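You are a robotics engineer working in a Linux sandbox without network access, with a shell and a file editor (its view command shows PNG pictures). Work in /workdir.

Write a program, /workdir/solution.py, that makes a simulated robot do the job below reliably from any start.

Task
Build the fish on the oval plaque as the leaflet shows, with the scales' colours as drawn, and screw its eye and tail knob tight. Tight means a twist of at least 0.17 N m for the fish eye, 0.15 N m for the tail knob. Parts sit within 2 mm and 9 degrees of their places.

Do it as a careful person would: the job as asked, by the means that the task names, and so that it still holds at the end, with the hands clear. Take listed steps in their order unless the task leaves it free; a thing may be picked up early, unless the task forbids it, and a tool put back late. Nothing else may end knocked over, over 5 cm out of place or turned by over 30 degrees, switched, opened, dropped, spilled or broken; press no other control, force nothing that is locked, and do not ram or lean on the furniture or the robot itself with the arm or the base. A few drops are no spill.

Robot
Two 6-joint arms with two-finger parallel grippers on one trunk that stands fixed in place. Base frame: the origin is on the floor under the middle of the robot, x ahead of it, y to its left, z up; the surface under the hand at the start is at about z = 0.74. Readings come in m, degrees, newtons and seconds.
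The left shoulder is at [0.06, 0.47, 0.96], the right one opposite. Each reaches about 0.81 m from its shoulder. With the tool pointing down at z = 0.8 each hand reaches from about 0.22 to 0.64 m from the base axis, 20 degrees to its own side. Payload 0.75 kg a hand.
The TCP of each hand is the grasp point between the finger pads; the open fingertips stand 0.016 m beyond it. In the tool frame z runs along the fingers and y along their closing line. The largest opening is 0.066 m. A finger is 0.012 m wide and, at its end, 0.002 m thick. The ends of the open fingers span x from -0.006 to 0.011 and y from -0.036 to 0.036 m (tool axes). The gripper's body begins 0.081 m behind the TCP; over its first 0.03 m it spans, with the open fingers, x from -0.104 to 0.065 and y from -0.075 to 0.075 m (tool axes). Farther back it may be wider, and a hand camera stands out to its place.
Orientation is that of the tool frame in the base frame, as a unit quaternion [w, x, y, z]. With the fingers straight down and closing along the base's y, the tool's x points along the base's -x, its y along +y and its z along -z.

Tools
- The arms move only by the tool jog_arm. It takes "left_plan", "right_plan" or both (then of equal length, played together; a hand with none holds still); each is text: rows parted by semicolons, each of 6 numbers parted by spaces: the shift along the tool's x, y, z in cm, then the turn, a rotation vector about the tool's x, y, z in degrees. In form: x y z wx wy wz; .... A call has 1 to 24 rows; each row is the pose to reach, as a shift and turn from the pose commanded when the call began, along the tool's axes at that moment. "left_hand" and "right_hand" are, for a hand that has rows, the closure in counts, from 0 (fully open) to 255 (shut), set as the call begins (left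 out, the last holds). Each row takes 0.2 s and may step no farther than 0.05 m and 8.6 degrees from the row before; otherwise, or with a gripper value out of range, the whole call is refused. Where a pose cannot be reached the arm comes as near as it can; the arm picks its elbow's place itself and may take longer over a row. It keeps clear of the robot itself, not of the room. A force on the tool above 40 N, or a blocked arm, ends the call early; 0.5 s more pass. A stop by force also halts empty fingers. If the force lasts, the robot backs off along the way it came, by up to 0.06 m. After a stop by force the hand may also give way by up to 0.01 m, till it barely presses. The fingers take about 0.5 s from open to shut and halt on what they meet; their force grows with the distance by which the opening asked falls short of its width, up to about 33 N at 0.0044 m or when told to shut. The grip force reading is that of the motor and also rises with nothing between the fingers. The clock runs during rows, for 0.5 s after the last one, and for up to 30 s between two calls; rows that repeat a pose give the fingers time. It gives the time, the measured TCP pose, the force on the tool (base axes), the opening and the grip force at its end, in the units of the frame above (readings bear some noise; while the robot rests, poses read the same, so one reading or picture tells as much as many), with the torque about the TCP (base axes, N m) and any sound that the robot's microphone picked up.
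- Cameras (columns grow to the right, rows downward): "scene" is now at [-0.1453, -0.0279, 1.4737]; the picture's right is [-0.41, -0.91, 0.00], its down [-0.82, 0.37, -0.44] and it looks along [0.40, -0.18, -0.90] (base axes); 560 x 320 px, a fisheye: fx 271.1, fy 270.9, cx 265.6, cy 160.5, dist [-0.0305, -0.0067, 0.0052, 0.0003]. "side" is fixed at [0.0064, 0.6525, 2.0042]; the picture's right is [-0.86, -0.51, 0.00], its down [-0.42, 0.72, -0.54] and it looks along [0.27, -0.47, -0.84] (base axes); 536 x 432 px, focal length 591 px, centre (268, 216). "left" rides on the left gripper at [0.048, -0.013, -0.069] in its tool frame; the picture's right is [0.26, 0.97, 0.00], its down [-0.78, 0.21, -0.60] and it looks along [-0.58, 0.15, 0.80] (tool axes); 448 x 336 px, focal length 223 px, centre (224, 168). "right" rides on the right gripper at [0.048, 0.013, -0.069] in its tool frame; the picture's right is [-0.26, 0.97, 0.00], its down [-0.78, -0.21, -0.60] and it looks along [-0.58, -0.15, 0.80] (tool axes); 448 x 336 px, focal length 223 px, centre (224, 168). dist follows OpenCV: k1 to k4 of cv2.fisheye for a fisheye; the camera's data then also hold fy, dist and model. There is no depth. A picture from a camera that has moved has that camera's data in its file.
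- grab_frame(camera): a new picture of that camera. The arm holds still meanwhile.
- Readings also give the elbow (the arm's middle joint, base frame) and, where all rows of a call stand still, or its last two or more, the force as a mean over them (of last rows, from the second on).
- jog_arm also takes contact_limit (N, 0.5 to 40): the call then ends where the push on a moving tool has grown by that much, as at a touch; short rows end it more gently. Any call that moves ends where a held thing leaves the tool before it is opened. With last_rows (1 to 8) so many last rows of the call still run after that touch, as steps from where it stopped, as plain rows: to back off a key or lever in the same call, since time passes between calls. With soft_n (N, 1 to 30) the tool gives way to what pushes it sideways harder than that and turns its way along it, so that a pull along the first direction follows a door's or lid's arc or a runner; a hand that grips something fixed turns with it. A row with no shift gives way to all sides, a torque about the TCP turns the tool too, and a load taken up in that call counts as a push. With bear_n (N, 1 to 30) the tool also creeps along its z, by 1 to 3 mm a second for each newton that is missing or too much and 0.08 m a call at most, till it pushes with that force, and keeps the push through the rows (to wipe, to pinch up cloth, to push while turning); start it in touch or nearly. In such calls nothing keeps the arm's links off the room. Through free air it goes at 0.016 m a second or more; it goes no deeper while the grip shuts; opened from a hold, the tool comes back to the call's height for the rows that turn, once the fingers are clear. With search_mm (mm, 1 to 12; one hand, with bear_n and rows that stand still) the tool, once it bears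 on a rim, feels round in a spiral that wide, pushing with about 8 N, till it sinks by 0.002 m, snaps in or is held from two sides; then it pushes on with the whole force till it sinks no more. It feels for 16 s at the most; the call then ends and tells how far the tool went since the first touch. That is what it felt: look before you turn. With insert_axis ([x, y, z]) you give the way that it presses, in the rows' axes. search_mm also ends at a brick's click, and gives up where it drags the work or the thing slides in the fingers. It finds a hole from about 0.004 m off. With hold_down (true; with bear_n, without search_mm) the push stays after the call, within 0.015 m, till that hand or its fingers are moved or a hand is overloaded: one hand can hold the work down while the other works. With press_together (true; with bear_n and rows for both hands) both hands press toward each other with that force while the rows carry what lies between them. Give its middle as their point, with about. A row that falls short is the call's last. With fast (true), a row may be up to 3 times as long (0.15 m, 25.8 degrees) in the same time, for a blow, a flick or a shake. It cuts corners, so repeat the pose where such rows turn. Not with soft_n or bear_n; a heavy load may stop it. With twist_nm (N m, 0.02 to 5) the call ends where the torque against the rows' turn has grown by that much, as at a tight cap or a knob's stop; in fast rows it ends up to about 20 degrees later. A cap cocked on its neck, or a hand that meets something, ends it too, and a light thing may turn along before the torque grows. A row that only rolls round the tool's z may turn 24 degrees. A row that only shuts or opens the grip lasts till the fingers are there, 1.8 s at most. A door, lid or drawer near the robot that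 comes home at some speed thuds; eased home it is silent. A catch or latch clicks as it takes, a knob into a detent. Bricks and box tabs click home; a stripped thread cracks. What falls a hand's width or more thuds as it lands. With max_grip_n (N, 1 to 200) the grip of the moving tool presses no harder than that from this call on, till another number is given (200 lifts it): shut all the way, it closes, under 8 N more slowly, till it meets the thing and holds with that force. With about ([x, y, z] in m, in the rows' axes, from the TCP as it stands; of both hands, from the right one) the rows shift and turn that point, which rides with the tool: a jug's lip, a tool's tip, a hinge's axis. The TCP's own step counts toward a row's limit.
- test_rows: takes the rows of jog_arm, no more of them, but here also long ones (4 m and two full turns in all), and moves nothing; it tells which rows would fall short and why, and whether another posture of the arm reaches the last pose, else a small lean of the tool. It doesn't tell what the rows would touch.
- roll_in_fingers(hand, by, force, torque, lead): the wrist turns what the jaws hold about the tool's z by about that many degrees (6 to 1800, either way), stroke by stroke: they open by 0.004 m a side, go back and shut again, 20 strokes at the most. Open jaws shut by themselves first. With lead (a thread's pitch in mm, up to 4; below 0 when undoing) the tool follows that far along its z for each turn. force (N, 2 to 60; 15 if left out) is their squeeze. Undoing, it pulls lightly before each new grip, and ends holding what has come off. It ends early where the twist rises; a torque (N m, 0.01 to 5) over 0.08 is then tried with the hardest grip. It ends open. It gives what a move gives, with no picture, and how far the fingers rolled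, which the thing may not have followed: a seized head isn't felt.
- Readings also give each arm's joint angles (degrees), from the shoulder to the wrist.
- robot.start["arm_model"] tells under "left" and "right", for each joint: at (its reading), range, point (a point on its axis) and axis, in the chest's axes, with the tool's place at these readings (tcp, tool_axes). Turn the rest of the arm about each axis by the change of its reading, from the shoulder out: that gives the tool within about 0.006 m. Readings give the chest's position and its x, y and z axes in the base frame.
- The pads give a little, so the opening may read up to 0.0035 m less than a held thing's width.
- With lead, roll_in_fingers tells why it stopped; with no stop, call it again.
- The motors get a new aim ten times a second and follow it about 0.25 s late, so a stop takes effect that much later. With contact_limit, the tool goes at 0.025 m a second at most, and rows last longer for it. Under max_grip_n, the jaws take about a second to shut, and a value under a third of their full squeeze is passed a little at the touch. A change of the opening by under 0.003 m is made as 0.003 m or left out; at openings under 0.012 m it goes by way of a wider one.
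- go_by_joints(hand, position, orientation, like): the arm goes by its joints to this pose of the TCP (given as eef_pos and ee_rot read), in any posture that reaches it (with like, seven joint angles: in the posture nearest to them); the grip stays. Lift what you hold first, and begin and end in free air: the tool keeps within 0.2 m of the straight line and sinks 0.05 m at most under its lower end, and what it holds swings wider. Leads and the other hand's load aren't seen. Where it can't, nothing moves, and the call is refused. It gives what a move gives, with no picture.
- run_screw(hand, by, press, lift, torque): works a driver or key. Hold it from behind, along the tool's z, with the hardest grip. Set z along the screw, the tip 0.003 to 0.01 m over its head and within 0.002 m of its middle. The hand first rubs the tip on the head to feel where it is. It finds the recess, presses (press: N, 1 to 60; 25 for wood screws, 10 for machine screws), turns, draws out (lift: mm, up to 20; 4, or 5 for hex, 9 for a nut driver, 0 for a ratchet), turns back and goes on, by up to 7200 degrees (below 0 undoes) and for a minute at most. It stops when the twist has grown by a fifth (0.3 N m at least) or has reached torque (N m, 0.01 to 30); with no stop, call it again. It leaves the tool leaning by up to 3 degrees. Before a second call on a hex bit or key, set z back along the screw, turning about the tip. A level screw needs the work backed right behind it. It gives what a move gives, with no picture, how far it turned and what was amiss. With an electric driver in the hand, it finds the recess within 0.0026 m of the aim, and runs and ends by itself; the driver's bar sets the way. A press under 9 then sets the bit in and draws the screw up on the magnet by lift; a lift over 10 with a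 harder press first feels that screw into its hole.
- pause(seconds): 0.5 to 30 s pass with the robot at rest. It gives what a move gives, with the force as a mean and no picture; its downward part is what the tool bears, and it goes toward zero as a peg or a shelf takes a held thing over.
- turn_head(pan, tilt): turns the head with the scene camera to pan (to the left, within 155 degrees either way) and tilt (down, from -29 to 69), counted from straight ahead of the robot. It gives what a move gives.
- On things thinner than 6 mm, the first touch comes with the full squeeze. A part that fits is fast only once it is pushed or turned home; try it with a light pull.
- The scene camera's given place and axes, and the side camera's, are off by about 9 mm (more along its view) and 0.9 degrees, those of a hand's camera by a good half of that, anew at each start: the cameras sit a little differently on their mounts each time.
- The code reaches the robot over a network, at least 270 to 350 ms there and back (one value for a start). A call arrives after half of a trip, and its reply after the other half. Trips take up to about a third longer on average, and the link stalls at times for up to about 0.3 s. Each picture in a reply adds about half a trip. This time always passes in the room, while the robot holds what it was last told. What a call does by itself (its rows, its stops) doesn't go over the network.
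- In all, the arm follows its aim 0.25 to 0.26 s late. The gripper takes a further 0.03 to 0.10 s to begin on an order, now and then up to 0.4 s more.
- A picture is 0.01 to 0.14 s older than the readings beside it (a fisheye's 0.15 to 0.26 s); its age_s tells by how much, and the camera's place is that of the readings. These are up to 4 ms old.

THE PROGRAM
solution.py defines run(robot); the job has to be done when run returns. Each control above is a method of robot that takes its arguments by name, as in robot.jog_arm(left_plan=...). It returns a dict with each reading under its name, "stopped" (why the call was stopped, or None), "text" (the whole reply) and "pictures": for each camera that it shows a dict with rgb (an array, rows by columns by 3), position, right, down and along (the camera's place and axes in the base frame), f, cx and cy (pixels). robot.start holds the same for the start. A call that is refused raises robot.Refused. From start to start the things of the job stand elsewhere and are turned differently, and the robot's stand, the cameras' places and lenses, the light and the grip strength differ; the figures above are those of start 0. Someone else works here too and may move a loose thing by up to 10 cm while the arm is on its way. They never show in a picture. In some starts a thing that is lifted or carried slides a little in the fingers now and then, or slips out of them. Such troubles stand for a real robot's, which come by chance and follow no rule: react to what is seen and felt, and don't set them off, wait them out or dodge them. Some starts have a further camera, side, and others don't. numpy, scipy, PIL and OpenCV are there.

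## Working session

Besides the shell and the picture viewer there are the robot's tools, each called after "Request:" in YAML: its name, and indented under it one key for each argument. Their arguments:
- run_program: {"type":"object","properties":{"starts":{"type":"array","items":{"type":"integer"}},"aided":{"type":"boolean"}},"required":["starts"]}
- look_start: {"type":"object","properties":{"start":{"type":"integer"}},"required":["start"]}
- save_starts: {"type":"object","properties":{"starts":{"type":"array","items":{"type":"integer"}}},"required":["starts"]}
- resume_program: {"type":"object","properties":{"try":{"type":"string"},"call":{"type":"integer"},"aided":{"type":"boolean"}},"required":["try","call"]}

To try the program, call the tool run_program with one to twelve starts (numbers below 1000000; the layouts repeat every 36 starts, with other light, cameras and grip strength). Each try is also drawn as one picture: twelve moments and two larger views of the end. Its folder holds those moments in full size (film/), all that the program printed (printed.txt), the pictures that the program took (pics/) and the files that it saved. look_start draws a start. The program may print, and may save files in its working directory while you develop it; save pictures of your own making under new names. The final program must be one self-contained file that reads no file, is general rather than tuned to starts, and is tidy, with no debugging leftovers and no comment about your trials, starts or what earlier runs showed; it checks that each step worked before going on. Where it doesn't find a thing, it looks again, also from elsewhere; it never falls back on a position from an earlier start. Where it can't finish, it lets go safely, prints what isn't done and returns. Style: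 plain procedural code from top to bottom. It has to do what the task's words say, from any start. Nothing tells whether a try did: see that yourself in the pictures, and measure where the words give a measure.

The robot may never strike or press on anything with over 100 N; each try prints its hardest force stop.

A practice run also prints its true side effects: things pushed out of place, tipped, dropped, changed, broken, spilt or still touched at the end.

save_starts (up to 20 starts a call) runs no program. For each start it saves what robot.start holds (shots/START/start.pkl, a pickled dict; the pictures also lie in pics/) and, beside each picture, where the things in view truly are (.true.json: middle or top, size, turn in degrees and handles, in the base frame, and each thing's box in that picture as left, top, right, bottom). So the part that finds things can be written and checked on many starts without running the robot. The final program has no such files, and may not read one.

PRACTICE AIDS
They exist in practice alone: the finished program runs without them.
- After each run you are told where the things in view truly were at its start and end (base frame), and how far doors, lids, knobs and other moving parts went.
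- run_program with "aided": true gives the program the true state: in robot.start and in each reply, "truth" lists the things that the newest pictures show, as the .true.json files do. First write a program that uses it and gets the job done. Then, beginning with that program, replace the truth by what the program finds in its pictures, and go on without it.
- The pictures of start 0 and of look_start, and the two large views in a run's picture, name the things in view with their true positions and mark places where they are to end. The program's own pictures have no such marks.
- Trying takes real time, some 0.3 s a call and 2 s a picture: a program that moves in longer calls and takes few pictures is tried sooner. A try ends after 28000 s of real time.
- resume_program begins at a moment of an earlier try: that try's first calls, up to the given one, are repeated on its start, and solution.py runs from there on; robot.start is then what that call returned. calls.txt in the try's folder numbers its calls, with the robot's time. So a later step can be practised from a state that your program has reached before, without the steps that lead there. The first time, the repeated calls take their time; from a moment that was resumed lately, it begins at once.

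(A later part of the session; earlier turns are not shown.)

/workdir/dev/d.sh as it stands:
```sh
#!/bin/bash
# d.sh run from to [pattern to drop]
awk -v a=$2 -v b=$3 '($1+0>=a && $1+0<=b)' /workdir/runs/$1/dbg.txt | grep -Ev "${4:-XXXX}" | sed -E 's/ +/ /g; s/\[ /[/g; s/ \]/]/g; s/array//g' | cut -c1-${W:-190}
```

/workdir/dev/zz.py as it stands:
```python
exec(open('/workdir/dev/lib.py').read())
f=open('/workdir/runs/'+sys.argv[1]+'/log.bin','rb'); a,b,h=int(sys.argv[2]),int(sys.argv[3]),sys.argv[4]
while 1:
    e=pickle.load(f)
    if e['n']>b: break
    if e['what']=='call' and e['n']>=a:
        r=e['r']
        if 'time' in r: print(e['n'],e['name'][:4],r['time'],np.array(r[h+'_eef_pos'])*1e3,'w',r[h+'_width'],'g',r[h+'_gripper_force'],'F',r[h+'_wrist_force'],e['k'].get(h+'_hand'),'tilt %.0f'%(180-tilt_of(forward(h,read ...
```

View /workdir/v/a.png

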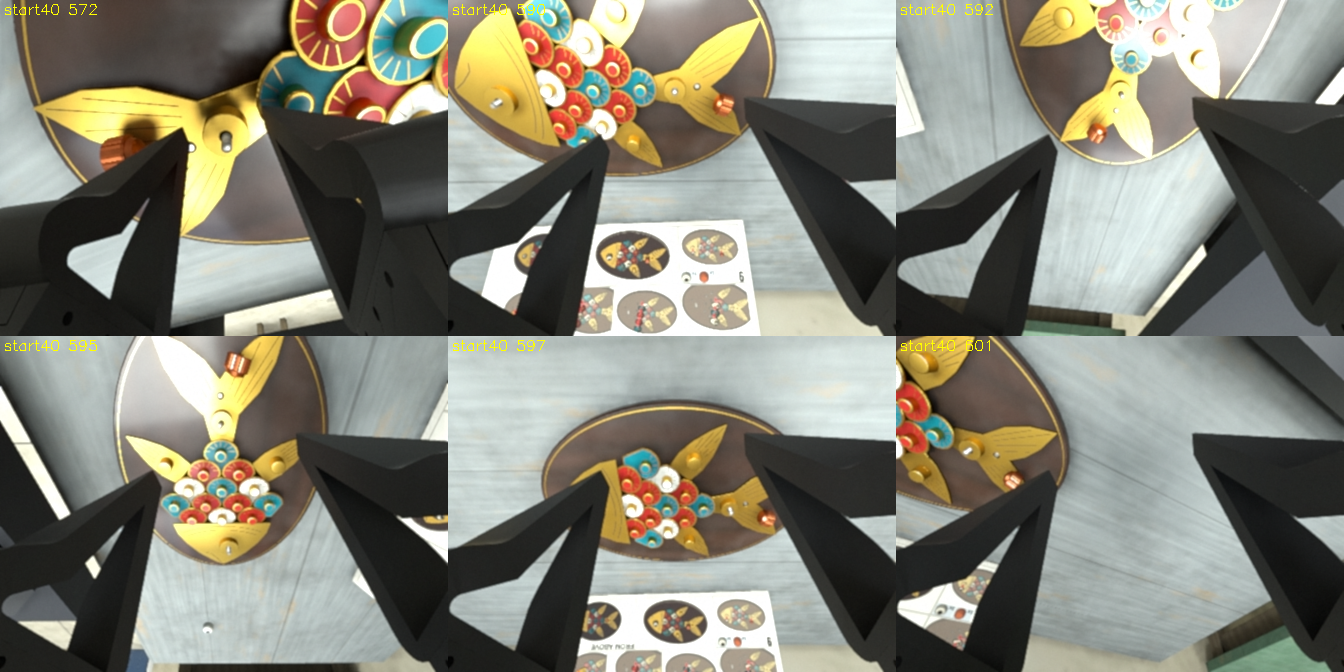

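```bash
cd /workdir && cat src/45_detect.py
```

```text
# ---------------------------------------------------------------- finding things in a picture

CELL = 0.002
GRID_X, GRID_Y = np.arange(0.16, 0.82, CELL), np.arange(-1.04, 0.62, CELL)
GRID = np.stack(np.meshgrid(GRID_X, GRID_Y, [TABLE_Z + 0.01], indexing="ij"), -1)[:, :, 0].astype(np.float32)
ON_TABLE = np.diag(np.array([0.008, 0.008, 0.008, 0.05, 0.05, 0.3]) ** 2)
LEAST_SCORES = {"scale": {"teal": 0.58, "red": 0.64, "white": 0.8}, "fin": {"brass": 0.6, "white": 0.8},
                "tail": {"brass": 0.6, "white": 0.82}, "head": {"brass": 0.6, "white": 0.82},
                "tail knob": {"red": 0.5}, "eye": {"white": 0.72}}


def cells_of(points):
    """Column and row in the table's grid."""
    return np.round((np.asarray(points)[..., 1::-1] - [GRID_Y[0], GRID_X[0]]) / CELL).astype(np.int32)


def under(values, points):
    """The values that a map of the table's grid has under these points."""
    column, row = np.moveaxis(np.clip(cells_of(points), 0, np.array(values.shape[::-1]) - 1), -1, 0)
    return values[row, column]


def footprint(kind, T):
    return apply(T, level(kind.outline, kind.height / 3))[:, :2]


def footprint_map(things):
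    cover = np.zeros(GRID.shape[:2], np.uint8)
    for thing in things:
        cv2.fillPoly(cover, [cells_of(footprint(thing.kind, thing.T))], 1)
    return cover > 0


def hues(rgb):
    """Redness and blueness, as logarithms of their share against green."""
    logs = np.log(rgb + 8)
    return logs[..., ::2] - logs[..., 1:2]


def altered(record, **changes):
    return Record(**{**vars(record), **changes})


def unshaded(view):
    """The view with its hues stressed and its light and shade toned down."""
    return altered(view, rgb=np.dstack([hues(view.rgb + 12) * 100, np.log(view.rgb.mean(2) + 20) * 30]))


def opened(mask, cells):
    return grow(~grow(~mask, cells), cells)


def closed(mask, cells):
    return ~grow(~grow(mask, cells), cells)


def from_above(view, camera):
    """The picture laid on the table's grid, and the cells that it shows."""
    points = apply(inv(camera).astype(np.float32), GRID)
    spots = project(view, points).astype(np.float32)
    steep = norm(points) < 2.2 * (camera[2, 3] - TABLE_Z)
    shown = (cv2.remap(view.free.astype(np.uint8), spots, None, cv2.INTER_NEAREST) > 0) & (points[..., 2] > 0.02)
    return cv2.remap(blur(view.rgb, 0.7), spots, None, cv2.INTER_LINEAR), shown & steep


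def table_hue(tops):
    """The hue that most of the work area has in these views from above."""
    middle = (GRID[..., 0] > 0.2) & (GRID[..., 0] < 0.6) & (GRID[..., 1] > -0.75) & (GRID[..., 1] < 0.2)
    samples = np.concatenate([hues(rgb[shown & middle][::7]) for rgb, shown in tops])
    counts, reds, blues = np.histogram2d(*samples.T, bins=100, range=[[-0.5, 0.5]] * 2)
    i, j = np.unravel_index(blur(counts, 2).argmax(), counts.shape)
    return np.array([reds[i], blues[j]], np.float32) + 0.005


def sort_cells(view, camera, wood):
    """What each cell of the table's grid looks like in this view; wood is the table's hue."""
    rgb, shown = from_above(view, camera)
    hue, light = hues(rgb) - wood, rgb.max(2)
    bare = shown & (norm(hue) < 0.07) & (light > 50)
    if bare.sum() < 100:
        bare = shown | ~shown.any()
    usual = np.median(light[bare]) + 1
    weight = shrink(bare & (np.abs(light / usual - 1) < 0.3), 4)
    local = (blur(shrink(light, 4) * weight, 5) + 0.01 * usual) / (blur(weight, 5) + 0.01)
    light = light / cv2.resize(local, light.shape[::-1])
    contrast = cv2.morphologyEx(np.dstack([np.log(light + 0.1), hue]), cv2.MORPH_GRADIENT, np.ones((5, 5))).max(2)
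    busy = ~grow(~shown, 4) & (contrast > 0.22)
    return Record(shown=shown, busy=busy, outlined=opened(~grow(~closed(busy, 8), 2), 3),
                  table=shown & (norm(hue) < 0.2) & (light > 0.5) & (light < 1.25),
                  part=shown & ((norm(hue) > np.where(light > 0.7, 0.4, 0.7)) | (light > 1.25) | (hue[..., 0] < -0.2)),
                  board=shown & (light < 0.9) & (hue[..., 0] > 0.09) & (norm(hue) < 0.7))


def blobs(mask, least, most):
    """The rows and columns of each patch whose area lies between these."""
    count, labels, stats, _ = cv2.connectedComponentsWithStats(mask.astype(np.uint8))
    for label in range(1, count):
        x, y, w, h, area = stats[label]
        if least < area * CELL ** 2 < most:
            yield np.argwhere(labels[y:y + h, x:x + w] == label) + [y, x]


def match_outline(kind, blob, shown, turns, step=1):
    """How well the kind's outline can cover the blob at one of these turns, and its pose for that."""
    half = int(norm(kind.outline).max() / CELL / step) + 2
    margin = 2 * half * step
    corner, size = blob.min(0) - margin, np.ptp(blob, axis=0) + 2 * margin
    inside = np.zeros(size, np.float32)
    inside[tuple((blob - corner).T)] = 1
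    visible = np.pad(shown, margin)[corner[0] + margin:, corner[1] + margin:][:size[0], :size[1]]
    inside, visible = shrink(inside, step), shrink(visible, step)
    matches = []
    for turn in turns:
        stencil = np.zeros((2 * half + 1, 2 * half + 1), np.float32)
        outline = footprint(kind, pose(rot_z(turn)))[:, ::-1] / CELL / step + half
        cv2.fillPoly(stencil, [np.round(outline).astype(np.int32)], 1)
        hit, seen = (cv2.matchTemplate(image, stencil, cv2.TM_CCORR) for image in (inside, visible))
        overlap = hit / (inside.sum() + np.maximum(seen, 0.7 * stencil.sum()) - hit)
        cell = (np.array(np.unravel_index(overlap.argmax(), overlap.shape)) + half + 0.5) * step - 0.5 + corner
        matches.append((overlap.max(), pose(rot_z(turn), np.r_[cell * CELL + [GRID_X[0], GRID_Y[0]], TABLE_Z])))
    return max(matches, key=lambda entry: entry[0])


def levels_for(view, kind, T, coarse=True):
    """The steps of a fit, from coarse to fine, that suit the size of a part in the picture."""
    pixels = view.f * min(kind.shape.radius, 0.04) / norm(T[:3, 3])
    return [(step, 1.2) for step in (8, 4, 2) if (7 if coarse else 18) * step < pixels] + [(1, 1)]


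def fit_loose(view, kind, T, spread, start=None):
    """Fits a loose part both in the picture as it is and without its shadows, and scores it in both."""
    if kind in NUTS:
        view = altered(view, rgb=cv2.medianBlur(view.rgb.astype(np.uint8), 2 * int(0.45 / norm(T[:3, 3])) + 1).astype(np.float32))
    hued, levels = unshaded(view), levels_for(view, kind, T, start is None)
    plain, shadeless = (fit_shape(picture, kind.shape, T, spread, levels, start) for picture in (view, hued))
    fits = [plain, shadeless, shadeless and fit_shape(view, kind.shape, T, spread, levels[-1:], shadeless.T)]
    for fit in filter(None, fits):
        fit.score = np.mean([match(picture, kind.shape, fit.T, view.free) for picture in (view, hued)])
    return max(filter(None, fits), key=lambda fit: fit.score - 0.001 * fit.strain, default=None)


def hue_name(view, pixels, wood):
    core = ~grow(~pixels, 1)
    red, blue = np.median(hues(view.rgb[core if core.sum() > 12 else pixels]) - wood, axis=0)
    if red < -0.12:
        return "teal"
    if blue < -0.33 and red < -0.7 * blue:
        return "brass"
    return "red" if red + 0.5 * min(blue, 0) > 0.125 else "white"


def colour_of(view, kind, T, wood):
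    """The name of the colour that a fitted part shows. Glare may whiten a scale's plate or its knob."""
    labels = paint(view, kind.shape, T) * view.free
    patches = [labels == 3, labels == 7] if kind is SCALE else [labels > 1]
    names = [hue_name(view, pixels, wood) for pixels in patches if pixels.sum() > 3]
    return next((name for name in names if name in ("red", "teal")), names[0] if names else None)


def share_shown(view, kind, T):
    spots = np.round(project(view, apply(T, level(kind.outline, kind.tip_height)))).astype(int)
    inside = (spots >= 0).all(1) & (spots < view.free.shape[::-1]).all(1)
    return view.free[spots[inside, 1], spots[inside, 0]].sum() / len(spots)


def find_parts(view, camera, wood, skip):
    """The loose parts that a view shows outside the cells to skip, posed in the camera's frame."""
    cells, found = sort_cells(view, camera, wood), []
    coloured = opened(closed(cells.part & ~skip, 2) & cells.shown, 1)
    for blob in [*blobs(coloured, 180e-6, 0.012), *blobs(cells.outlined & ~grow(skip, 4), 180e-6, 0.012)]:
        if footprint_map([altered(fit, T=camera @ fit.T) for fit in found])[tuple(blob.T)].mean() > 0.25:
            continue
        guesses = []
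        for kind in LOOSE_KINDS:
            if 0.45 < len(blob) * CELL ** 2 / kind.area < 2:
                for turns in [[0]] if kind in NUTS else np.arange(0, 360, 15).reshape(6, 4):
                    overlap, T = match_outline(kind, blob, cells.shown, turns)
                    guesses.append((overlap, kind, inv(camera) @ T))
        fits = []
        for overlap, kind, T in guesses:
            if overlap > max(0.45, max(g[0] for g in guesses) - 0.15):
                fit = fit_shape(view, kind.shape, T, ON_TABLE, levels_for(view, kind, T), T)
                if fit and fit.strain < 16:
                    fit.kind, fit.colour = kind, colour_of(view, kind, fit.T, wood)
                    if fit.score > LEAST_SCORES[kind.name].get(fit.colour, 1):
                        fits.append(fit)
        best = max(fits, key=lambda f: f.score, default=None)
        if best and share_shown(view, best.kind, best.T) > (0.6 if best.kind in (FIN, TAIL, HEAD) else 0.85):
            found.append(best)
    return found


def ways_to_lie(view, camera, kind, spot, lift):
    """The poses that fit best for each way in which a part may lie near a spot, propped up by about lift."""
    view, ways = unshaded(view), []
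    for rest in kind.rests:
        tries = []
        for turn in [0] if kind in NUTS and abs(rest[2, 2]) > 0.9 else range(0, 360, 20):
            lying = pose(rot_z(turn), spot + [0, 0, lift]) @ rest
            T, spread = inv(camera) @ lying, on_level(lying, variances(0.008, 12, 0.004 + lift / 2, 6 + 400 * lift))
            step = min(levels_for(view, kind, T)[0][0], 2)
            start = slide(view, kind.shape, T, spread, step, view.free)
            tries.append((match(view, kind.shape, start, view.free, step), T, spread, start))
        fits = [fit_shape(view, kind.shape, T, spread, levels_for(view, kind, T), start)
                for _, T, spread, start in sorted(tries, key=lambda entry: -entry[0])[:4]]
        ways += sorted(filter(None, fits), key=lambda fit: 0.003 * fit.strain - fit.score)[:4 if kind in NUTS else 1]
    return [camera @ fit.T for fit in ways if fit.score > max(way.score for way in ways) - 0.2]


def find_boards(view, camera, wood):
    """Where the plaque may lie going by its outline alone, each pose with its merit."""
    cells, boards = sort_cells(view, camera, wood), []
    for blob in blobs(opened(closed(opened(cells.board, 2), 6), 6), 0.015, 0.1):
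        filled = cv2.fillConvexPoly(np.zeros(cells.shown.shape, np.uint8), cv2.convexHull(blob[:, ::-1].copy()), 1)
        overlap, T = match_outline(PLAQUE, np.argwhere((filled > 0) & cells.shown), cells.shown, range(0, 360, 10), 4)
        fit = overlap > 0.6 and fit_shape(view, BOARD, inv(camera) @ T, 4 * ON_TABLE, [(8, 1.5), (4, 1.5), (2, 1.5)])
        if fit:
            boards.append((fit.score * overlap * len(blob) ** 0.5, camera @ fit.T))
    return boards


def plaque_guesses(view, camera, last):
    """Where the plaque most likely lies if it has been pushed from its last pose."""
    fits = []
    for turn in range(-40, 41, 10):
        T = inv(camera) @ last @ pose(rot_z(turn))
        T = slide(view, BOARD, T, variances(0.05, 0, 0, 0), 4, view.free)
        T = inv(camera) @ flat(camera @ T)
        fits.append(fit_shape(view, BOARD, T, variances(0.015, 8, 0.003, 0.5), [(8, 1.5), (4, 1.5), (2, 1.5), (1, 1.2)]))
    return [last] + [camera @ fit.T for fit in sorted(filter(None, fits), key=lambda fit: -fit.score)[:3]]


def bright_dots(view):
    """The pixels of the sixty clearest small bright spots."""
    grey = blur(np.log(view.rgb.mean(2) + 30), 2.5)
    xx, xy, yy = (cv2.Sobel(grey, -1, 2 - order, order) for order in range(3))
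    dots = (xx * yy - xy * xy) * (xx < 0) * ~grow(~view.free, 4)
    rows, columns = np.nonzero((dots > 0) & (dots == cv2.dilate(dots, np.ones((9, 9)))))
    return np.c_[columns, rows][np.argsort(-dots[rows, columns])[:60]].astype(float)


def lock_plaque(view, T):
    """The bare plaque's fit by the pattern of its pegs, from a rough pose in the camera's frame
    that may be half a turn off; None if they don't show."""
    pegs = level([peg[:2] for peg in SCALE_PEGS + FIN_PEGS + [TAIL_PIN, HEAD_PIN]], PEG_TOP) * MM
    dots, camera = bright_dots(view), inv(T)
    rays = np.c_[(dots - view.centre) / view.f, np.ones(len(dots))] @ camera[:3, :3].T
    spots = camera[:3, 3] + rays * (pegs[0, 2] - camera[2, 3]) / rays[:, 2:]
    best = np.ones((len(pegs), 1))
    for turn in np.r_[-21:22:3, 159:202:3]:
        apart = spots - apply(pose(rot_z(turn)), pegs)[:, None]
        tries = [norm(apart - move) for move in apart[norm(apart) < 0.08]]
        best = min(tries + [best], key=lambda misses: np.minimum(misses.min(1), 0.008).sum())
    hit = best.min(1) < 0.006
    if hit.sum() < 8:
        return None
    _, turn, place = cv2.solvePnP(pegs[hit], (dots[best.argmin(1)[hit]] - view.centre) / view.f, np.eye(3), None,
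                                  flags=cv2.SOLVEPNP_SQPNP)
    T = nudge(np.r_[place, turn].ravel())
    fit = fit_shape(view, PEGS, T, ON_TABLE, [(2, 1.2), (1, 1)], T)
    fit = fit and fit_shape(view, PLAQUE.shape, T, ON_TABLE, [(1, 1.2), (1, 1)], fit.T)
    if fit and match(view, RIM, fit.T, view.free) > 0.2:
        return Record(T=fit.T, merit=hit.sum() + fit.score)
    return None
```

```bash
cd /workdir && cat src/55_survey.py src/60_plan.py
```

```text
# ---------------------------------------------------------------- keeping track of things

CAMERA_PLACES = {"left": (0.0478, -0.0127, -0.0694), "right": (0.0478, 0.0127, -0.0694)}
STATIONS = {"right": [(0.35, -0.12), (0.36, -0.42), (0.35, -0.72)], "left": [(0.35, 0.06), (0.36, 0.28)]}


def new_job(robot):
    """parts are the loose parts that are known; fitted are the steps that are done, in their order."""
    job = Record(robot=robot, reading=robot.start, known=new_filter(), arms={}, plaque=None, parts=[], fitted=[],
                 steps=leaflet_steps(), lost={}, leaflet=np.full(len(GRID_Y), np.inf))
    for hand in HANDS:
        q, camera = read_joints(robot.start, hand), stated_camera(robot.start["pictures"][hand])
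        tool = forward(hand, q)
        mount = pose((inv(tool) @ camera)[:3, :3], CAMERA_PLACES[hand])
        job.arms[hand] = Record(hand=hand, q=q, command=tool, stated_mount=mount, stated_bias=camera @ inv(tool @ mount),
                                mount=mount, wood=None, load=None, width=None, gripped=None, held=None)
    return job


def new_thing(job, kind, colour, T, fallen=False):
    """A fallen part is one that doesn't stand upright on the table."""
    thing = Record(kind=kind, colour=colour, T=T if fallen else flat(T), slots=None, sightings=0, fallen=fallen)
    loosen(job.known, thing, 0.03, 15)
    return thing


def flat(T):
    return pose(rot_z(yaw_of(T)), [T[0, 3], T[1, 3], TABLE_Z])


def lowest(kind, T):
    return apply(T, kind.shape.points)[:, 2].min()


def name_of(thing):
    return f"{thing.colour} scale" if thing.kind is SCALE else thing.kind.name


def alike(a, b):
    return a.kind is b.kind and (a.kind is not SCALE or a.colour == b.colour)


def without(things, thing):
    return [other for other in things if other is not thing]


def silhouettes(job, view):
    """The pixels of each fitted part, and those that neither the fingers nor the hand's load hide."""
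    plaque, arm = inv(camera_pose(job.known, view)) @ job.plaque.T, job.arms[view.hand]
    free = view.free
    if arm.load is not None:
        free = free & ~grow(paint(view, arm.load.kind.shape, inv(arm.mount) @ arm.held), 6)
    return [paint(view, part.kind.shape, plaque @ part.seat) > 0 for part in job.fitted], free


def union(masks, like):
    return np.any([np.zeros_like(like)] + masks, axis=0)


def track_plaque(job, view, start=None):
    """Refines the plaque's pose, and with it the arm's; False if the view doesn't confirm it."""
    expected = expect(job.known, view, job.plaque)
    masks, free = silhouettes(job, view)
    levels = [(4, 1.2), (2, 1.2), (1, 1)] if start is None else [(1, 1)]
    fit = fit_shape(view, PLAQUE.shape, expected.T, expected.spread, levels, start, free & ~grow(union(masks, free), 5))
    if not fit or fit.score < 0.4 or fit.strain > 40:
        return False
    absorb(job.known, [job.plaque] + job.parts, expected, fit)
    return True


def track_work(job, view):
    """Refines the plaque's pose by its own marks and by the fitted parts that show best."""
    confirmed = track_plaque(job, view)
    masks, free = silhouettes(job, view)
    shown = [free & ~grow(union(masks[i + 1:], free), 4) & (grow(mask, 3) | ~union(masks[:i], free))
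             for i, mask in enumerate(masks)]
    merits = [(mask & clear).sum() ** 0.5 * (mask & clear).sum() / (mask.sum() + 1) for mask, clear in zip(masks, shown)]
    for i in np.argsort(merits)[::-1][:2]:
        part = job.fitted[i]
        expected = expect(job.known, view, job.plaque, part.seat, variances(0.5 * MM, 2, 0.8 * MM, 1))
        fit = merits[i] > 15 and fit_shape(view, part.kind.shape, expected.T, expected.spread,
                                           levels_for(view, part.kind, expected.T), free=shown[i])
        if fit and fit.score > 0.55 and fit.strain < 20:
            absorb(job.known, [job.plaque] + job.parts, expected, fit)
            confirmed = True
    return confirmed


def note_colour(job, view, part, T):
    """Corrects the colour of a scale that glare had whitened."""
    colour = colour_of(view, part.kind, T, job.arms[view.hand].wood)
    if colour in ("red", "teal") and part.colour == "white" and not part.fallen:
        part.colour = colour


def track_part(job, view, part, start=None, least=0.4):
    """Refines a loose part's pose, trusting its distance least; False if the view doesn't confirm it."""
    ray = np.r_[(inv(part.T) @ camera_pose(job.known, view))[:3, 3], 0, 0, 0] * (0.06 if part.kind in NUTS else 0.007)
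    expected = expect(job.known, view, part, play=RIGID + np.outer(ray, ray))
    fit = fit_loose(view, part.kind, expected.T, expected.spread, start)
    if not fit or fit.score < least or fit.strain > 30:
        return False
    note_colour(job, view, part, fit.T)
    fit.information /= 4
    absorb(job.known, [job.plaque] + job.parts, expected, fit)
    return True


def same_part(job, view, part, fit):
    if part.kind is not fit.kind or {part.colour, fit.colour} == {"red", "teal"}:
        return False
    expected = expect(job.known, view, part)
    apart = inv(expected.T) @ fit.T
    near = norm(apart[:2, 3]) < min(0.045, 0.018 + 3 * np.sqrt(expected.spread[:2, :2].trace()))
    return near and (part.kind in NUTS or abs(yaw_of(apart)) < 20 or norm(apart[:2, 3]) < 0.012)


def lies_within(part, other):
    spot = apply(inv(other.T), part.T[:3, 3])[:2]
    return other.kind.area > part.kind.area and cv2.pointPolygonTest(other.kind.outline.astype(np.float32), spot, False) > 0


def take_stock(job, view):
    """Enters the loose parts that a view shows, but none that is only a piece of a larger one."""
    camera, wood = camera_pose(job.known, view), job.arms[view.hand].wood
    for fit in sorted(find_parts(view, camera, wood, footprint_map([job.plaque])), key=lambda fit: -fit.score):
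        part = next((part for part in job.parts if same_part(job, view, part, fit)), None)
        if part is None:
            part = new_thing(job, fit.kind, fit.colour, camera_pose(job.known, view) @ fit.T)
            job.parts.append(part)
        part.sightings += track_part(job, view, part, fit.T, 0.55)
    job.parts = [part for part in job.parts if part.sightings and not any(lies_within(part, p) for p in job.parts)]


# ---------------------------------------------------------------- surveying the table

def sweep(job, arm, aside=0.0, heading=0):
    """Pictures of this arm's side of the table."""
    views = []
    for i, (x, y) in enumerate(STATIONS[arm.hand]):
        for ahead, pitch in ((-0.05, -22), (0.03, -6), (0.1, 10))[::-1 if i % 2 else 1]:
            if swing(job, arm, pose(tool_axes(heading, pitch), [x + ahead, y + aside, 1.02])):
                views.append(look(job, arm))
    swing(job, arm, PARKS[arm.hand])
    return views


def chart(job, views):
    """Maps the bare table and, for each column of its grid, the x at which the leaflet's foot stands."""
    sorts = [sort_cells(view, camera_pose(job.known, view), job.arms[view.hand].wood) for view in views]
    shown = sum(cells.shown for cells in sorts)
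    known = grow(footprint_map([job.plaque] + job.parts), 11)
    busy = sum(grow(cells.busy, 2) for cells in sorts) > 0.4 * shown + 0.1
    printed = opened(closed(busy & ~known & (GRID[..., 0] > 0.5), 16), 14)
    leaflet = max(blobs(printed, 0.01, 1), key=len, default=np.zeros((0, 2), int))
    front = np.full(len(GRID_Y), 9.0)
    np.minimum.at(front, leaflet[:, 1], GRID_X[leaflet[:, 0]] + 0.01)
    job.leaflet = median_filter(front, 41)
    plain = sum(cells.table for cells in sorts) > 0.5 * shown
    bare = opened(closed((plain & ~busy) | known, 2) & (GRID[..., 0] < job.leaflet), 8)
    patches, sides = cv2.connectedComponents(bare.astype(np.uint8))[1], GRID_Y[known.any(0)]
    job.table = (patches == under(patches, job.plaque.T[:3, 3])) & (GRID_Y > sides[0] - 0.12) & (GRID_Y < sides[-1] + 0.15)
    job.parts = [part for part in job.parts if clearance(job, part.T[:3, 3]) > 0]


def circle_round(job, arm, point):
    """Pictures of a point from several sides."""
    views = []
    for turn, pitch, distance in ((-80, 0, 0.22), (-20, -10, 0.25), (110, 0, 0.22), (50, -15, 0.24), (50, 0, 0.19)):
        tool = aimed_at(arm, point, tool_axes(bearing(arm, point) + turn, pitch), distance)
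        if swing(job, arm, reading_for(job.known, arm.hand, tool)):
            views.append(look(job, arm))
    return views


def measure_plaque(job, views, board):
    """Measures the plaque, and with it the arm, from views of a board; False if that isn't the plaque."""
    fits = [(view, lock_plaque(view, inv(camera_pose(job.known, view)) @ board)) for view in views]
    fits = sorted([(view, fit) for view, fit in fits if fit], key=lambda pair: -pair[1].merit)
    for view, fit in fits:
        if job.plaque is None:
            job.plaque = new_thing(job, PLAQUE, "brown", camera_pose(job.known, view) @ fit.T)
            loosen(job.known, job.plaque, 0.03, 10, tilt=0.1)
        job.known.P[ARM_SLOTS[view.hand][:6], ARM_SLOTS[view.hand][:6]] += 0.1 ** 2
        enter_view(job.known, view)
        track_plaque(job, view, fit.T)
    return bool(fits)


def locate_plaque(job, views):
    """Takes a closer look at the likeliest boards in these views till one is the plaque."""
    arm = job.arms["right"]
    boards = [board for view in views for board in find_boards(view, camera_pose(job.known, view), arm.wood)]
    return any(measure_plaque(job, circle_round(job, arm, apply(flat(T), OVAL_MIDDLE + [0, 0, 0.02])), flat(T))
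               for _, T in sorted(boards, key=lambda board: -board[0])[:3])


def survey(job):
    """Measures both cameras' mounts and finds plaque, leaflet and parts; False without the plaque."""
    for hand in sorted(HANDS, key=lambda h: -abs(job.arms[h].command[1, 3])):
        swing(job, job.arms[hand], at_height(PARKS[hand], 1.0))
    views = {}
    for hand, arm in job.arms.items():
        if opening(job, arm) < OPEN - 2 * MM:
            set_fingers(job, arm, OPEN)
        views[hand] = sweep(job, arm)
        arm.mount = fit_mount(views[hand], arm.stated_mount)
        for view in views[hand]:
            view.mount, view.free = arm.mount, ~finger_mask(view, arm.mount)
        arm.wood = table_hue([from_above(view, camera_pose(job.known, view)) for view in views[hand]])
    if not (locate_plaque(job, views["right"]) or locate_plaque(job, sweep(job, job.arms["right"], 0.12, 20))):
        return False
    for view in views["right"] + views["left"]:
        enter_view(job.known, view)
        take_stock(job, view)
    chart(job, views["right"] + views["left"])
    job.spot_efforts = spot_efforts(job)
    return True


# ---------------------------------------------------------------- choosing hand, grasp and relay spot

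HEADINGS = np.arange(0, 360, 15)
PITCHES = np.array([-24, -12, 0, 8, 16, 24, 32, 40, 48])
GRASP_AXES = np.array([[tool_axes(heading, pitch) for pitch in PITCHES] for heading in HEADINGS])
PAD_X, TIP_Z = 3.4 * MM, 16.1 * MM
PAD = np.array([PAD_X, 0, TIP_Z - 4 * MM])
SPOTS = GRID[25:-60:10, 50:-50:10].reshape(-1, 3).astype(float) * [1, 1, 0] + [0, 0, TABLE_Z]
CAMERA_POINTS = np.array([[x, y, z] for x, z in ((75, -60), (65, -81)) for y in (-35, 0, 35)]) * MM
RELAY_COST = 4


def grasp_poses(kind):
    """The tool's pose in a part's frame for each heading and pitch."""
    pad = [0 if kind in NUTS else PAD_X, 0, TIP_Z]
    grasps = np.tile(np.eye(4), GRASP_AXES.shape[:2] + (1, 1))
    grasps[..., :3, :3] = GRASP_AXES
    grasps[..., :3, 3] = -GRASP_AXES @ pad
    grasps[..., 2, 3] += kind.tip_height + 4 * MM * np.abs(np.sin(PITCHES * DEG))
    return grasps


def effort(job, hand, tools):
    """How awkward each tool pose is for an arm; infinite where it can't or mustn't go."""
    q = inverse(hand, tools)
    room = clearance(job, apply_each(tools, HAND_POINTS)).min(-1)
    margins = [(q[..., 2] - 33) / 25, (172 - q[..., 2]) / 8, (120 - np.abs(q[..., 3])) / 70, (q[..., 4] - 12) / 15,
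               (118 - q[..., 4]) / 10, (163 - np.abs(q[..., 5])) / 20, (room - 0.006) / 0.025]
    cost = sum(np.where(m < 0, np.inf, 3 * np.clip(1 - m, 0, 1) ** 2) for m in margins)
    return cost + np.arccos(np.clip(-tools[..., 2, 2], -1, 1)) / (25 * DEG)


def spot_efforts(job):
    """For each hand, the effort of each grasp at each spot of the table."""
    tools = np.tile(grasp_poses(SCALE), (len(SPOTS), 1, 1, 1, 1))
    tools[..., :3, 3] += SPOTS[:, None, None]
    return {hand: np.array([effort(job, hand, part) for part in tools], np.float32) for hand in HANDS}


def room_at_spots(job, part):
    """How much bare table there would be round the part at each spot."""
    bare = job.table & ~footprint_map([job.plaque] + without(job.parts, part))
    column, row = cells_of(SPOTS).T
    return cv2.distanceTransform(np.pad(bare, 1).astype(np.uint8), cv2.DIST_L2, 5)[row + 1, column + 1] * CELL \
        - max(part.kind.shape.radius, 0.025)


def fitting_efforts(job, part, seat):
    """The effort of setting the part on its seat with each grasp."""
    cost = effort(job, "right", job.plaque.T @ seat @ grasp_poses(part.kind))
    cost += np.where(PITCHES > 30, np.inf, np.abs(PITCHES) / 12)
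    if part.kind in NUTS:
        return np.where(PITCHES == 0, cost.min(0, keepdims=True), np.inf) + 0 * HEADINGS[:, None]
    trailing = {"scale": 180, "fin": 0, "tail": 180, "head": 0}[part.kind.name]
    return cost + 1.5 * (1 - np.cos((HEADINGS - trailing) * DEG))[:, None]


def crowding(job, part, points):
    """Infinite for each set of the hand's points that would touch the plaque or another part."""
    heights = np.maximum(0.028 * grow(footprint_map(without(job.parts, part)), 10),
                         0.05 * grow(footprint_map([job.plaque]), 2))
    return np.where((points[..., 2] < TABLE_Z + under(heights, points)).any(-1), np.inf, 0)


def plan_move(job, part, seat, failures):
    """The next move of a part toward its seat: hand, grasp and, if it has to be set down on the way, where.

    After each failure another side of the part is preferred.
    """
    grasps = grasp_poses(part.kind)
    body = apply_each(grasps, CAMERA_POINTS)
    room = room_at_spots(job, part)
    usable = np.flatnonzero(room > 0.008)
    goal = (job.plaque.T @ seat)[:3, 3]
    detour = norm(SPOTS[usable] - part.T[:3, 3]) + norm(SPOTS[usable] - goal)
    stop = RELAY_COST + 2 * detour + 2 * np.clip(1 - room[usable] / 0.03, 0, 1)
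    onward = {"left": np.full(GRASP_AXES.shape[:2], np.inf), "right": fitting_efforts(job, part, seat)}
    relays = {hand: np.full(GRASP_AXES.shape[:2] + (2,), -1) for hand in HANDS}
    crowded = crowding(job, part, SPOTS[usable, None, None, None] + body)
    efforts = {hand: job.spot_efforts[hand][usable] + crowded for hand in HANDS}
    for _ in range(3 if len(usable) else 0):
        for turn in range(len(HEADINGS)):
            there = {hand: np.roll(efforts[hand], -turn, 1) for hand in HANDS}
            rest = stop + np.min([(there[hand] + onward[hand]).min((1, 2)) for hand in HANDS], 0)
            for hand in HANDS:
                total = there[hand] + rest[:, None, None]
                better = total.min(0) < onward[hand]
                onward[hand] = np.minimum(onward[hand], total.min(0))
                relays[hand][better] = np.c_[usable[total.argmin(0)[better]], np.full(better.sum(), turn)]
    plans, dislike = [], min(failures, 3) * np.cos((HEADINGS[:, None] + 137 * failures) * DEG) * 0.7
    for hand in HANDS:
        total = effort(job, hand, part.T @ grasps) + crowding(job, part, apply(part.T, body)) + dislike + onward[hand]
        best = np.unravel_index(total.argmin(), total.shape)
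        spot, turn = relays[hand][best]
        plans.append(Record(cost=total[best], part=part, arm=job.arms[hand], grasp=grasps[best], hold=grasps[best],
                            width=part.kind.grip_width,
                            relay=pose(rot_z(HEADINGS[turn]), SPOTS[spot]) if spot >= 0 else None))
    return min(plans, key=lambda plan: plan.cost)


def gape(width):
    """How far the fingers open to go round this width."""
    return width + (0.024 if width < 0.03 else 0.013)


def hand_outline(width):
    """The hand's points for fingers this far apart, and the room that each should have under it."""
    tips = np.array([[x, side * (width / 2 + 2 * MM), TIP_Z] for x in (-1.4 * MM, 8.3 * MM) for side in (1, -1)])
    body = HAND_POINTS[HAND_POINTS[:, 2] < 0]
    return np.r_[tips, body], np.r_[np.full(len(tips), 1.5 * MM), np.full(len(body), 8 * MM)]


def fingers_clear(points, grasp, width):
    x, y, z = (apply(inv(grasp), points) - PAD).T
    return not ((np.abs(y) > width / 2) & (z < 5.5 * MM) & (np.abs(x) < 7.5 * MM - 0.3 * z)).any()


def all_grasps(kind):
    """Each way to grasp a kind: the tool's pose before the fingers shut and after, the width and a cost.

    A plate can be pinched askew, since it turns flat between the fingers.
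    """
    for grasp in grasp_poses(kind).reshape(-1, 4, 4):
        yield grasp, grasp, kind.grip_width, 0
    points = np.concatenate([kind.shape.points * [share, share, 1] for share in (1, 0.8, 0.6)])
    for (middle, closing, width, cost), side in product(kind.grips, (1, -1)):
        axes = Rotation.align_vectors([closing], [[0, side, 0]])[0].as_matrix()
        for turn, depth, skew in product(range(0, 360, 8), (0, 2.5), range(-45, 46, 15) if width < 5 else [0]):
            pads = pose(axes @ rot([0, turn * DEG, 0]), np.array(middle) * MM)
            grasp, hold = (pads @ pose(rot([angle * DEG, 0, 0])) @ shift(*[0, 0, depth * MM] - PAD) for angle in (skew, 0))
            if fingers_clear(points, hold, (width + 6) * MM) and fingers_clear(points, grasp, (width + 18) * MM):
                yield grasp, hold, width * MM, cost + abs(skew) / 15 + (depth == 0) + 0.7 * (width > 41)


def plan_righting(job, part, failures):
    """A grasp on a fallen part from which the hand can turn it as nearly upright as may be."""
    grasps, shut, widths, costs = zip(*all_grasps(part.kind))
    tools = part.T @ np.array(grasps)
    points, room = (np.array(values) for values in zip(*(hand_outline(gape(width)) for width in widths)))
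    points = apply_each(tools, points)
    above = points[..., 2] - TABLE_Z - room
    things = without(job.parts, part) + [altered(step, T=job.plaque.T @ step.seat) for step in job.fitted]
    relief = np.max([PEG_TOP * MM * grow(footprint_map([job.plaque]), 1)] + [
        (apply(thing.T, thing.kind.shape.points)[:, 2].max() - TABLE_Z) * grow(footprint_map([thing]), 1)
        for thing in things], axis=0)
    cost = np.where(above.min(1) < 0, np.inf, np.clip((under(relief, points) - above).max(1) / (2 * MM), 0, 8))
    cost += np.add(costs, [max(140 - tilt_of(hold), 0) / 9 for hold in shut])
    cost += np.random.default_rng(failures).random(len(cost)) * min(failures, 4)
    totals = {hand: effort(job, hand, tools) + cost for hand in HANDS}
    hand = min(HANDS, key=lambda hand: totals[hand].min())
    best = totals[hand].argmin()
    return Record(cost=totals[hand][best], part=part, arm=job.arms[hand], grasp=grasps[best], hold=shut[best],
                  width=widths[best], relay=None)


def resting_pose(job, arm):
    """Where on the table the held part is best let go, as nearly upright as the hand's way of holding it allows."""
    axis = np.cross(-arm.held[2, :3], [0, 0, 1])
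    points, room = hand_outline(arm.width + 0.012)
    poses, costs = [], []
    for tilt in range(0, 101, 5):
        T = pose(rot(axis / (norm(axis) + 1e-9) * tilt * DEG))
        T = raised(T, -lowest(arm.load.kind, T))
        fall = max(0, (room - apply(T @ inv(arm.held), points)[:, 2]).max())
        if fall < 0.03 or not tilt:
            poses += [pose(rot_z(turn)) @ raised(T, fall) for turn in HEADINGS]
            costs += [tilt / 8 + fall / 0.004] * len(HEADINGS)
    room = room_at_spots(job, arm.load)
    detours = 5 * norm(SPOTS - tool_pose(job, arm)[:3, 3]) + 200 * np.maximum(0.025 - room, 0)
    spots = np.argsort(detours + np.minimum(job.spot_efforts[arm.hand].min((1, 2)), 100))[:80:2]
    poses = np.array([shift(*SPOTS[spot]) @ np.array(poses) for spot in spots])
    total = np.minimum(effort(job, arm.hand, poses @ inv(arm.held)), 100) + costs + detours[spots, None]
    return poses[np.unravel_index(total.argmin(), total.shape)]
```

```bash
cd /workdir && W=170 dev/d.sh 024_start54 392 442 'fit ' | head -50; python3 dev/zz.py 024_start54 392 416 left | cut -c1-150
```

```text
394 sighted [-0.58 -0.33 -0.57 0.1 -0.01 -0.81] tool off [2.45 0.7 -33.57 -0.52 0.65 -0.96]
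396 sighted [-0.23 -0.41 -0.31 0.08 -0.02 -0.7] tool off [2.79 0.31 -7.72 -0.35 1.2 -0.02]
398 sighted [-0.55 -1.94 0.96 0.13 0.04 1.22] tool off [4.05 -0.54 10.34 -0.55 1.25 1.9]
400 sighted [0.66 -0.37 1.77 0.24 0.05 -1.51] tool off [0.77 0.39 10.53 -0.79 0.89 -2.46]
402 sighted [-0.26 1.15 -0.55 0. -0.1 -6.35] tool off [0.45 1.38 4.08 -0. 0.6 -4.64]
404 sighted [-0.03 1.05 -0.38 0.01 -0.02 -7.17] tool off [0.25 -0.74 4.05 -0.3 0.73 -0.87]
406 sighted [-0.35 0.29 -0.3 0.4 -0.19 -7.07] tool off [1.05 -0.88 4.98 -0.58 -0.05 0.3]
416 INSPECT! [0.31 0.01] 0.84 ('scale', 0, ([0.31, 0.01, 0.74]))
416 ===== red scale [0.31 0.01] right -1.7 pitch 0 False t 756.5
419 sighted [-0.22 0.32 -0.05 -0.1 -0.26 -1.04] tool off [0.43 0.32 -33.56 0.62 0.11 -0.92]
421 sighted [-0.29 0.8 0.18 -0.2 -0.21 -0.88] tool off [1.45 -1.16 -9.46 0.94 0.5 -0.09]
423 sighted [-0.75 0.03 0.71 0.07 -0.21 5.28] tool off [1.82 -2.57 8.16 0.59 0.75 6.05]
425 sighted [-0.14 -0.4 1.95 -0.01 -0.18 7.37] tool off [0.23 -0.15 5.75 0.48 0.74 2.11]
427 sighted [0.02 -0.45 2.48 0.05 -0.23 7.8] tool off [-0.09 -0.81 6.15 0.32 0.64 0.57]
429 sighted [-0.11 0.13 1.24 -0.03 -0.19 7.14] tool off [0.64 -0.27 4.48 0.45 0.61 -0.24]
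431 sighted [-0.04 0.39 1.4 -0.06 -0.17 6.56] tool off [0.64 -0.38 4.85 0.54 0.6 -0.2]
441 INSPECT! [0.3 0.01] 0.84 ('scale', 0, ([0.31, 0.01, 0.74]))
441 ===== red scale [0.34 -0.07] right 0.9 pitch 0 False t 801.3
392 jog_ 722.5 [359.8 470.3 903.1] w 0.0658 g 0.0 F [-0.3, 0.4, -0.1] None tilt 2
393 jog_ 726.0 [359.8 470.3 903.1] w 0.0658 g 0.1 F [-0.2, 0.9, 0.1] None tilt 2
395 jog_ 728.1 [359.8 470.3 903.1] w 0.0658 g 0.1 F [0.7, 0.2, -0.8] None tilt 2
397 jog_ 730.1 [359.8 470.3 903.2] w 0.0658 g 0.1 F [0.2, 0.7, -0.7] None tilt 2
399 jog_ 732.2 [359.8 470.3 903.2] w 0.0658 g 0.0 F [0.8, -0.5, -0.2] None tilt 2
401 jog_ 734.3 [359.9 470.3 903.2] w 0.0658 g 0.0 F [-0.1, 0.5, 0.1] None tilt 2
403 jog_ 736.1 [359.9 470.3 903.2] w 0.0658 g 0.0 F [0.6, -0.2, 0.3] None tilt 2
405 jog_ 737.9 [359.9 470.3 903.3] w 0.0658 g 0.0 F [0.3, 0.0, -1.1] None tilt 2
407 jog_ 739.7 [359.9 470.3 903.3] w 0.0658 g 0.1 F [1.5, -0.8, -0.6] None tilt 2
408 jog_ 741.3 [359.9 470.3 903.3] w 0.0658 g 0.1 F [0.7, 0.7, -0.9] None tilt 2
409 jog_ 743.4 [359.9 470.3 903.3] w 0.0658 g 0.1 F [0.3, 0.5, -0.6] None tilt 2
410 jog_ 745.6 [359.9 470.3 903.3] w 0.0658 g 0.0 F [1.4, 1.2, 0.1] None tilt 2
412 jog_ 749.4 [359.9 470.3 903.3] w 0.0658 g 0.1 F [-0.1, 0.0, -1.0] None tilt 2
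414 jog_ 751.6 [359.9 470.3 903.4] w 0.0658 g 0.0 F [0.2, 0.5, 0.1] None tilt 2
415 jog_ 756.5 [359.9 470.3 903.4] w 0.0658 g 0.0 F [-1.0, 0.0, 0.2] None tilt 2
```

```bash
cd /workdir && W=170 dev/d.sh 024_start14 466 493 'fit ' | head -20;  W=170 dev/d.sh 024_start14 850 915 'fit ' | head -30; W=170 dev/d.sh 024_start9 230 264 'fit ' | head -20
```

```text
469 sighted [-2.22 1.22 1.72 -0.13 -0.11 -0.51] tool off [2.28 6.47 -34.27 -0.52 -0.08 -0.93]
471 sighted [-2.17 1.25 2.23 -0.18 -0.1 -0.92] tool off [-0.81 2.04 -12.15 -0.24 -0.39 -0.61]
473 sighted [-2.07 1.04 1.98 -0.05 0.05 -0.72] tool off [0.14 1.47 3.01 -0.46 0.21 -0.07]
475 sighted [-1.45 1.51 2.86 -0.69 0.02 -1.41] tool off [2.63 1.67 4.94 0.66 0.02 -1.12]
477 sighted [-1.68 1.22 1.93 -0.05 -0.26 0.65] tool off [0.54 3.46 0.26 -0.79 -0.14 2.21]
479 sighted [-1.5 0.92 1.93 0. 0.09 0.66] tool off [1.31 0.47 2.42 -0.19 0.76 0.21]
481 sighted [-1.05 -0.65 1.78 -0.03 -0.14 1.85] tool off [1.11 0.93 3.39 -0.39 -0.09 0.86]
492 INSPECT! [0.29 0.07] 0.86 ('scale', 0, ([0.29, 0.08, 0.74]))
492 ===== red scale [0.29 0.08] right 1.5 pitch 8 False t 855.1
851 RESULT head [-1.06 -0.22 0.51] tilt 0.7 yaw 0.3 None
851 ===== tail knob [0.38 -0.65] right 0.0 pitch 0 False t 1491.2
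854 sighted [-2.84 -1.39 -0.29 0.02 -0.15 -0.] tool off [-1.7 -0.62 -36.92 0.05 0.56 -0.39]
856 sighted [-2.56 -1.13 -0.31 0.03 0.05 -0.] tool off [-0.21 -0.54 -12.95 -0.09 0.15 -0.23]
858 sighted [-2.81 -0.93 -0.6 -0.04 -0.02 0.] tool off [1.42 -0.31 4.35 -0.19 0.74 0.2]
860 sighted [-2.73 -1.01 -0.38 0.04 -0.07 -0.] tool off [0.11 -0.07 3.92 -0.13 0.43 -0.46]
862 sighted [-3.01 -1.01 -0.58 0.02 -0.07 -0.] tool off [0.24 -0.06 3.57 -0.16 0.47 -0.14]
864 sighted [-3.16 -0.95 -0.44 0.01 -0.09 -0.] tool off [0.22 -0.1 3.44 -0.17 0.52 -0.15]
866 sighted [-3.28 -0.88 -0.47 -0.03 -0.07 0.] tool off [0.21 -0.14 3.15 -0.21 0.53 -0.16]
876 INSPECT! [0.38 -0.65] 0.71 ('tail knob', 3, ([0.38, -0.65, 0.74]))
876 ===== tail knob [0.38 -0.65] right -0.7 pitch 0 False t 1527.8
879 sighted [-2.34 -1.75 -0.31 0.17 -0.15 0.] tool off [-3.86 0.33 -37.04 -0.25 0.48 -0.8]
881 sighted [-2.34 -1.7 -0.36 0.15 -0.06 0.] tool off [-0.21 -0.6 -12.85 -0.15 0.19 -0.3]
883 sighted [-2.79 -1.65 -0.66 0.12 -0.12 -0.] tool off [0.55 0.16 2.92 -0.34 0.07 -0.39]
885 sighted [-2.63 -1.59 -0.27 0.07 0.05 0.] tool off [1.06 0.48 3.2 -0.25 0.18 0.16]
887 sighted [-2.39 -1.59 -0.2 0.05 0.05 -0.] tool off [1.02 0.95 2.95 -0.34 0.41 -0.26]
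889 sighted [-2.37 -1.62 -0.4 0.14 -0.07 -0.] tool off [0.99 0.91 2.5 -0.35 0.59 -0.29]
891 sighted [-2.42 -1.59 -0.43 0.16 -0.06 0.] tool off [-0.11 -0.39 2.4 0.11 0.3 -0.49]
901 INSPECT! [0.38 -0.65] 0.71 ('tail knob', 4, ([0.39, -0.65, 0.74]))
901 ===== tail knob [0.38 -0.65] right -1.4 pitch 0 False t 1568.2
904 sighted [-0.02 0.26 -0.47 0.01 0.01 0.] tool off [0.92 -0.61 -37.29 0.1 0.06 -0.13]
906 sighted [-0.03 0.39 -0.62 0.1 -0.01 -0.] tool off [0.14 0.18 -12.01 0.19 -0.05 0.06]
908 sighted [-0.01 0.54 -0.56 0.02 0.03 0.] tool off [0.14 -0.54 3.22 0.21 0.18 -0.11]
910 sighted [-0.09 0.49 -0.48 0.05 0.03 -0.] tool off [-0.31 -1.11 2.92 0.36 -0.03 -0.12]
912 sighted [-0.1 0.44 -0.36 0.16 -0.02 0.] tool off [-0.26 -1.12 2.81 0.43 -0.16 -0.04]
914 sighted [0.1 0.41 -0.54 0.02 0.04 0.] tool off [0.61 -0.71 2.57 0.22 0.27 -0.04]
230 RESULT white scale [0.55 -0.02 0.51] tilt 0.2 yaw -1.0 (([384.28, -316.71, 756.]), -93.0, 0, [0.756, 0.777])
230 ===== teal scale [0.34 0.03] right 0.4 pitch 0 False t 416.3
233 sighted [-2.13 2.52 0.62 0. -0.24 -0.69] tool off [4.6 3.16 -36.78 0.39 -0.22 -0.88]
235 sighted [-2.75 2.79 0.9 -0.01 -0.26 -0.48] tool off [1.22 -0.18 -14.87 0.28 -0.34 0.02]
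237 sighted [-3.08 2.57 1.31 0.11 -0.3 -0.26] tool off [1.5 -0.18 2.23 -0.06 0.05 -0.12]
239 sighted [-2.84 2.43 1.04 0.22 0.19 -0.46] tool off [1.08 -0.05 2.18 -0.31 0.73 -0.25]
241 sighted [-2.55 2.65 1.01 0.06 0.08 -0.4] tool off [-1.38 1.47 -4.07 -0.23 -0.33 -0.05]
243 sighted [-2.02 1.56 4.46 0.26 -0.12 1.23] tool off [1.35 -2.98 8.59 -0.12 -0.13 1.63]
245 sighted [-1.52 3.11 0.31 0.04 0.12 -0.47] tool off [-0.45 1.44 -3.58 0.05 0.26 -1.7]
256 INSPECT! [0.33 0.03] 0.83 ('scale', 0, ([0.34, 0.03, 0.74]))
263 INSPECT! [0.32 -0.03] 0.87 ('scale', 0, ([0.32, -0.03, 0.74]))
263 ===== teal scale [0.34 0.03] right 0.7 pitch 0 False t 487.5
```

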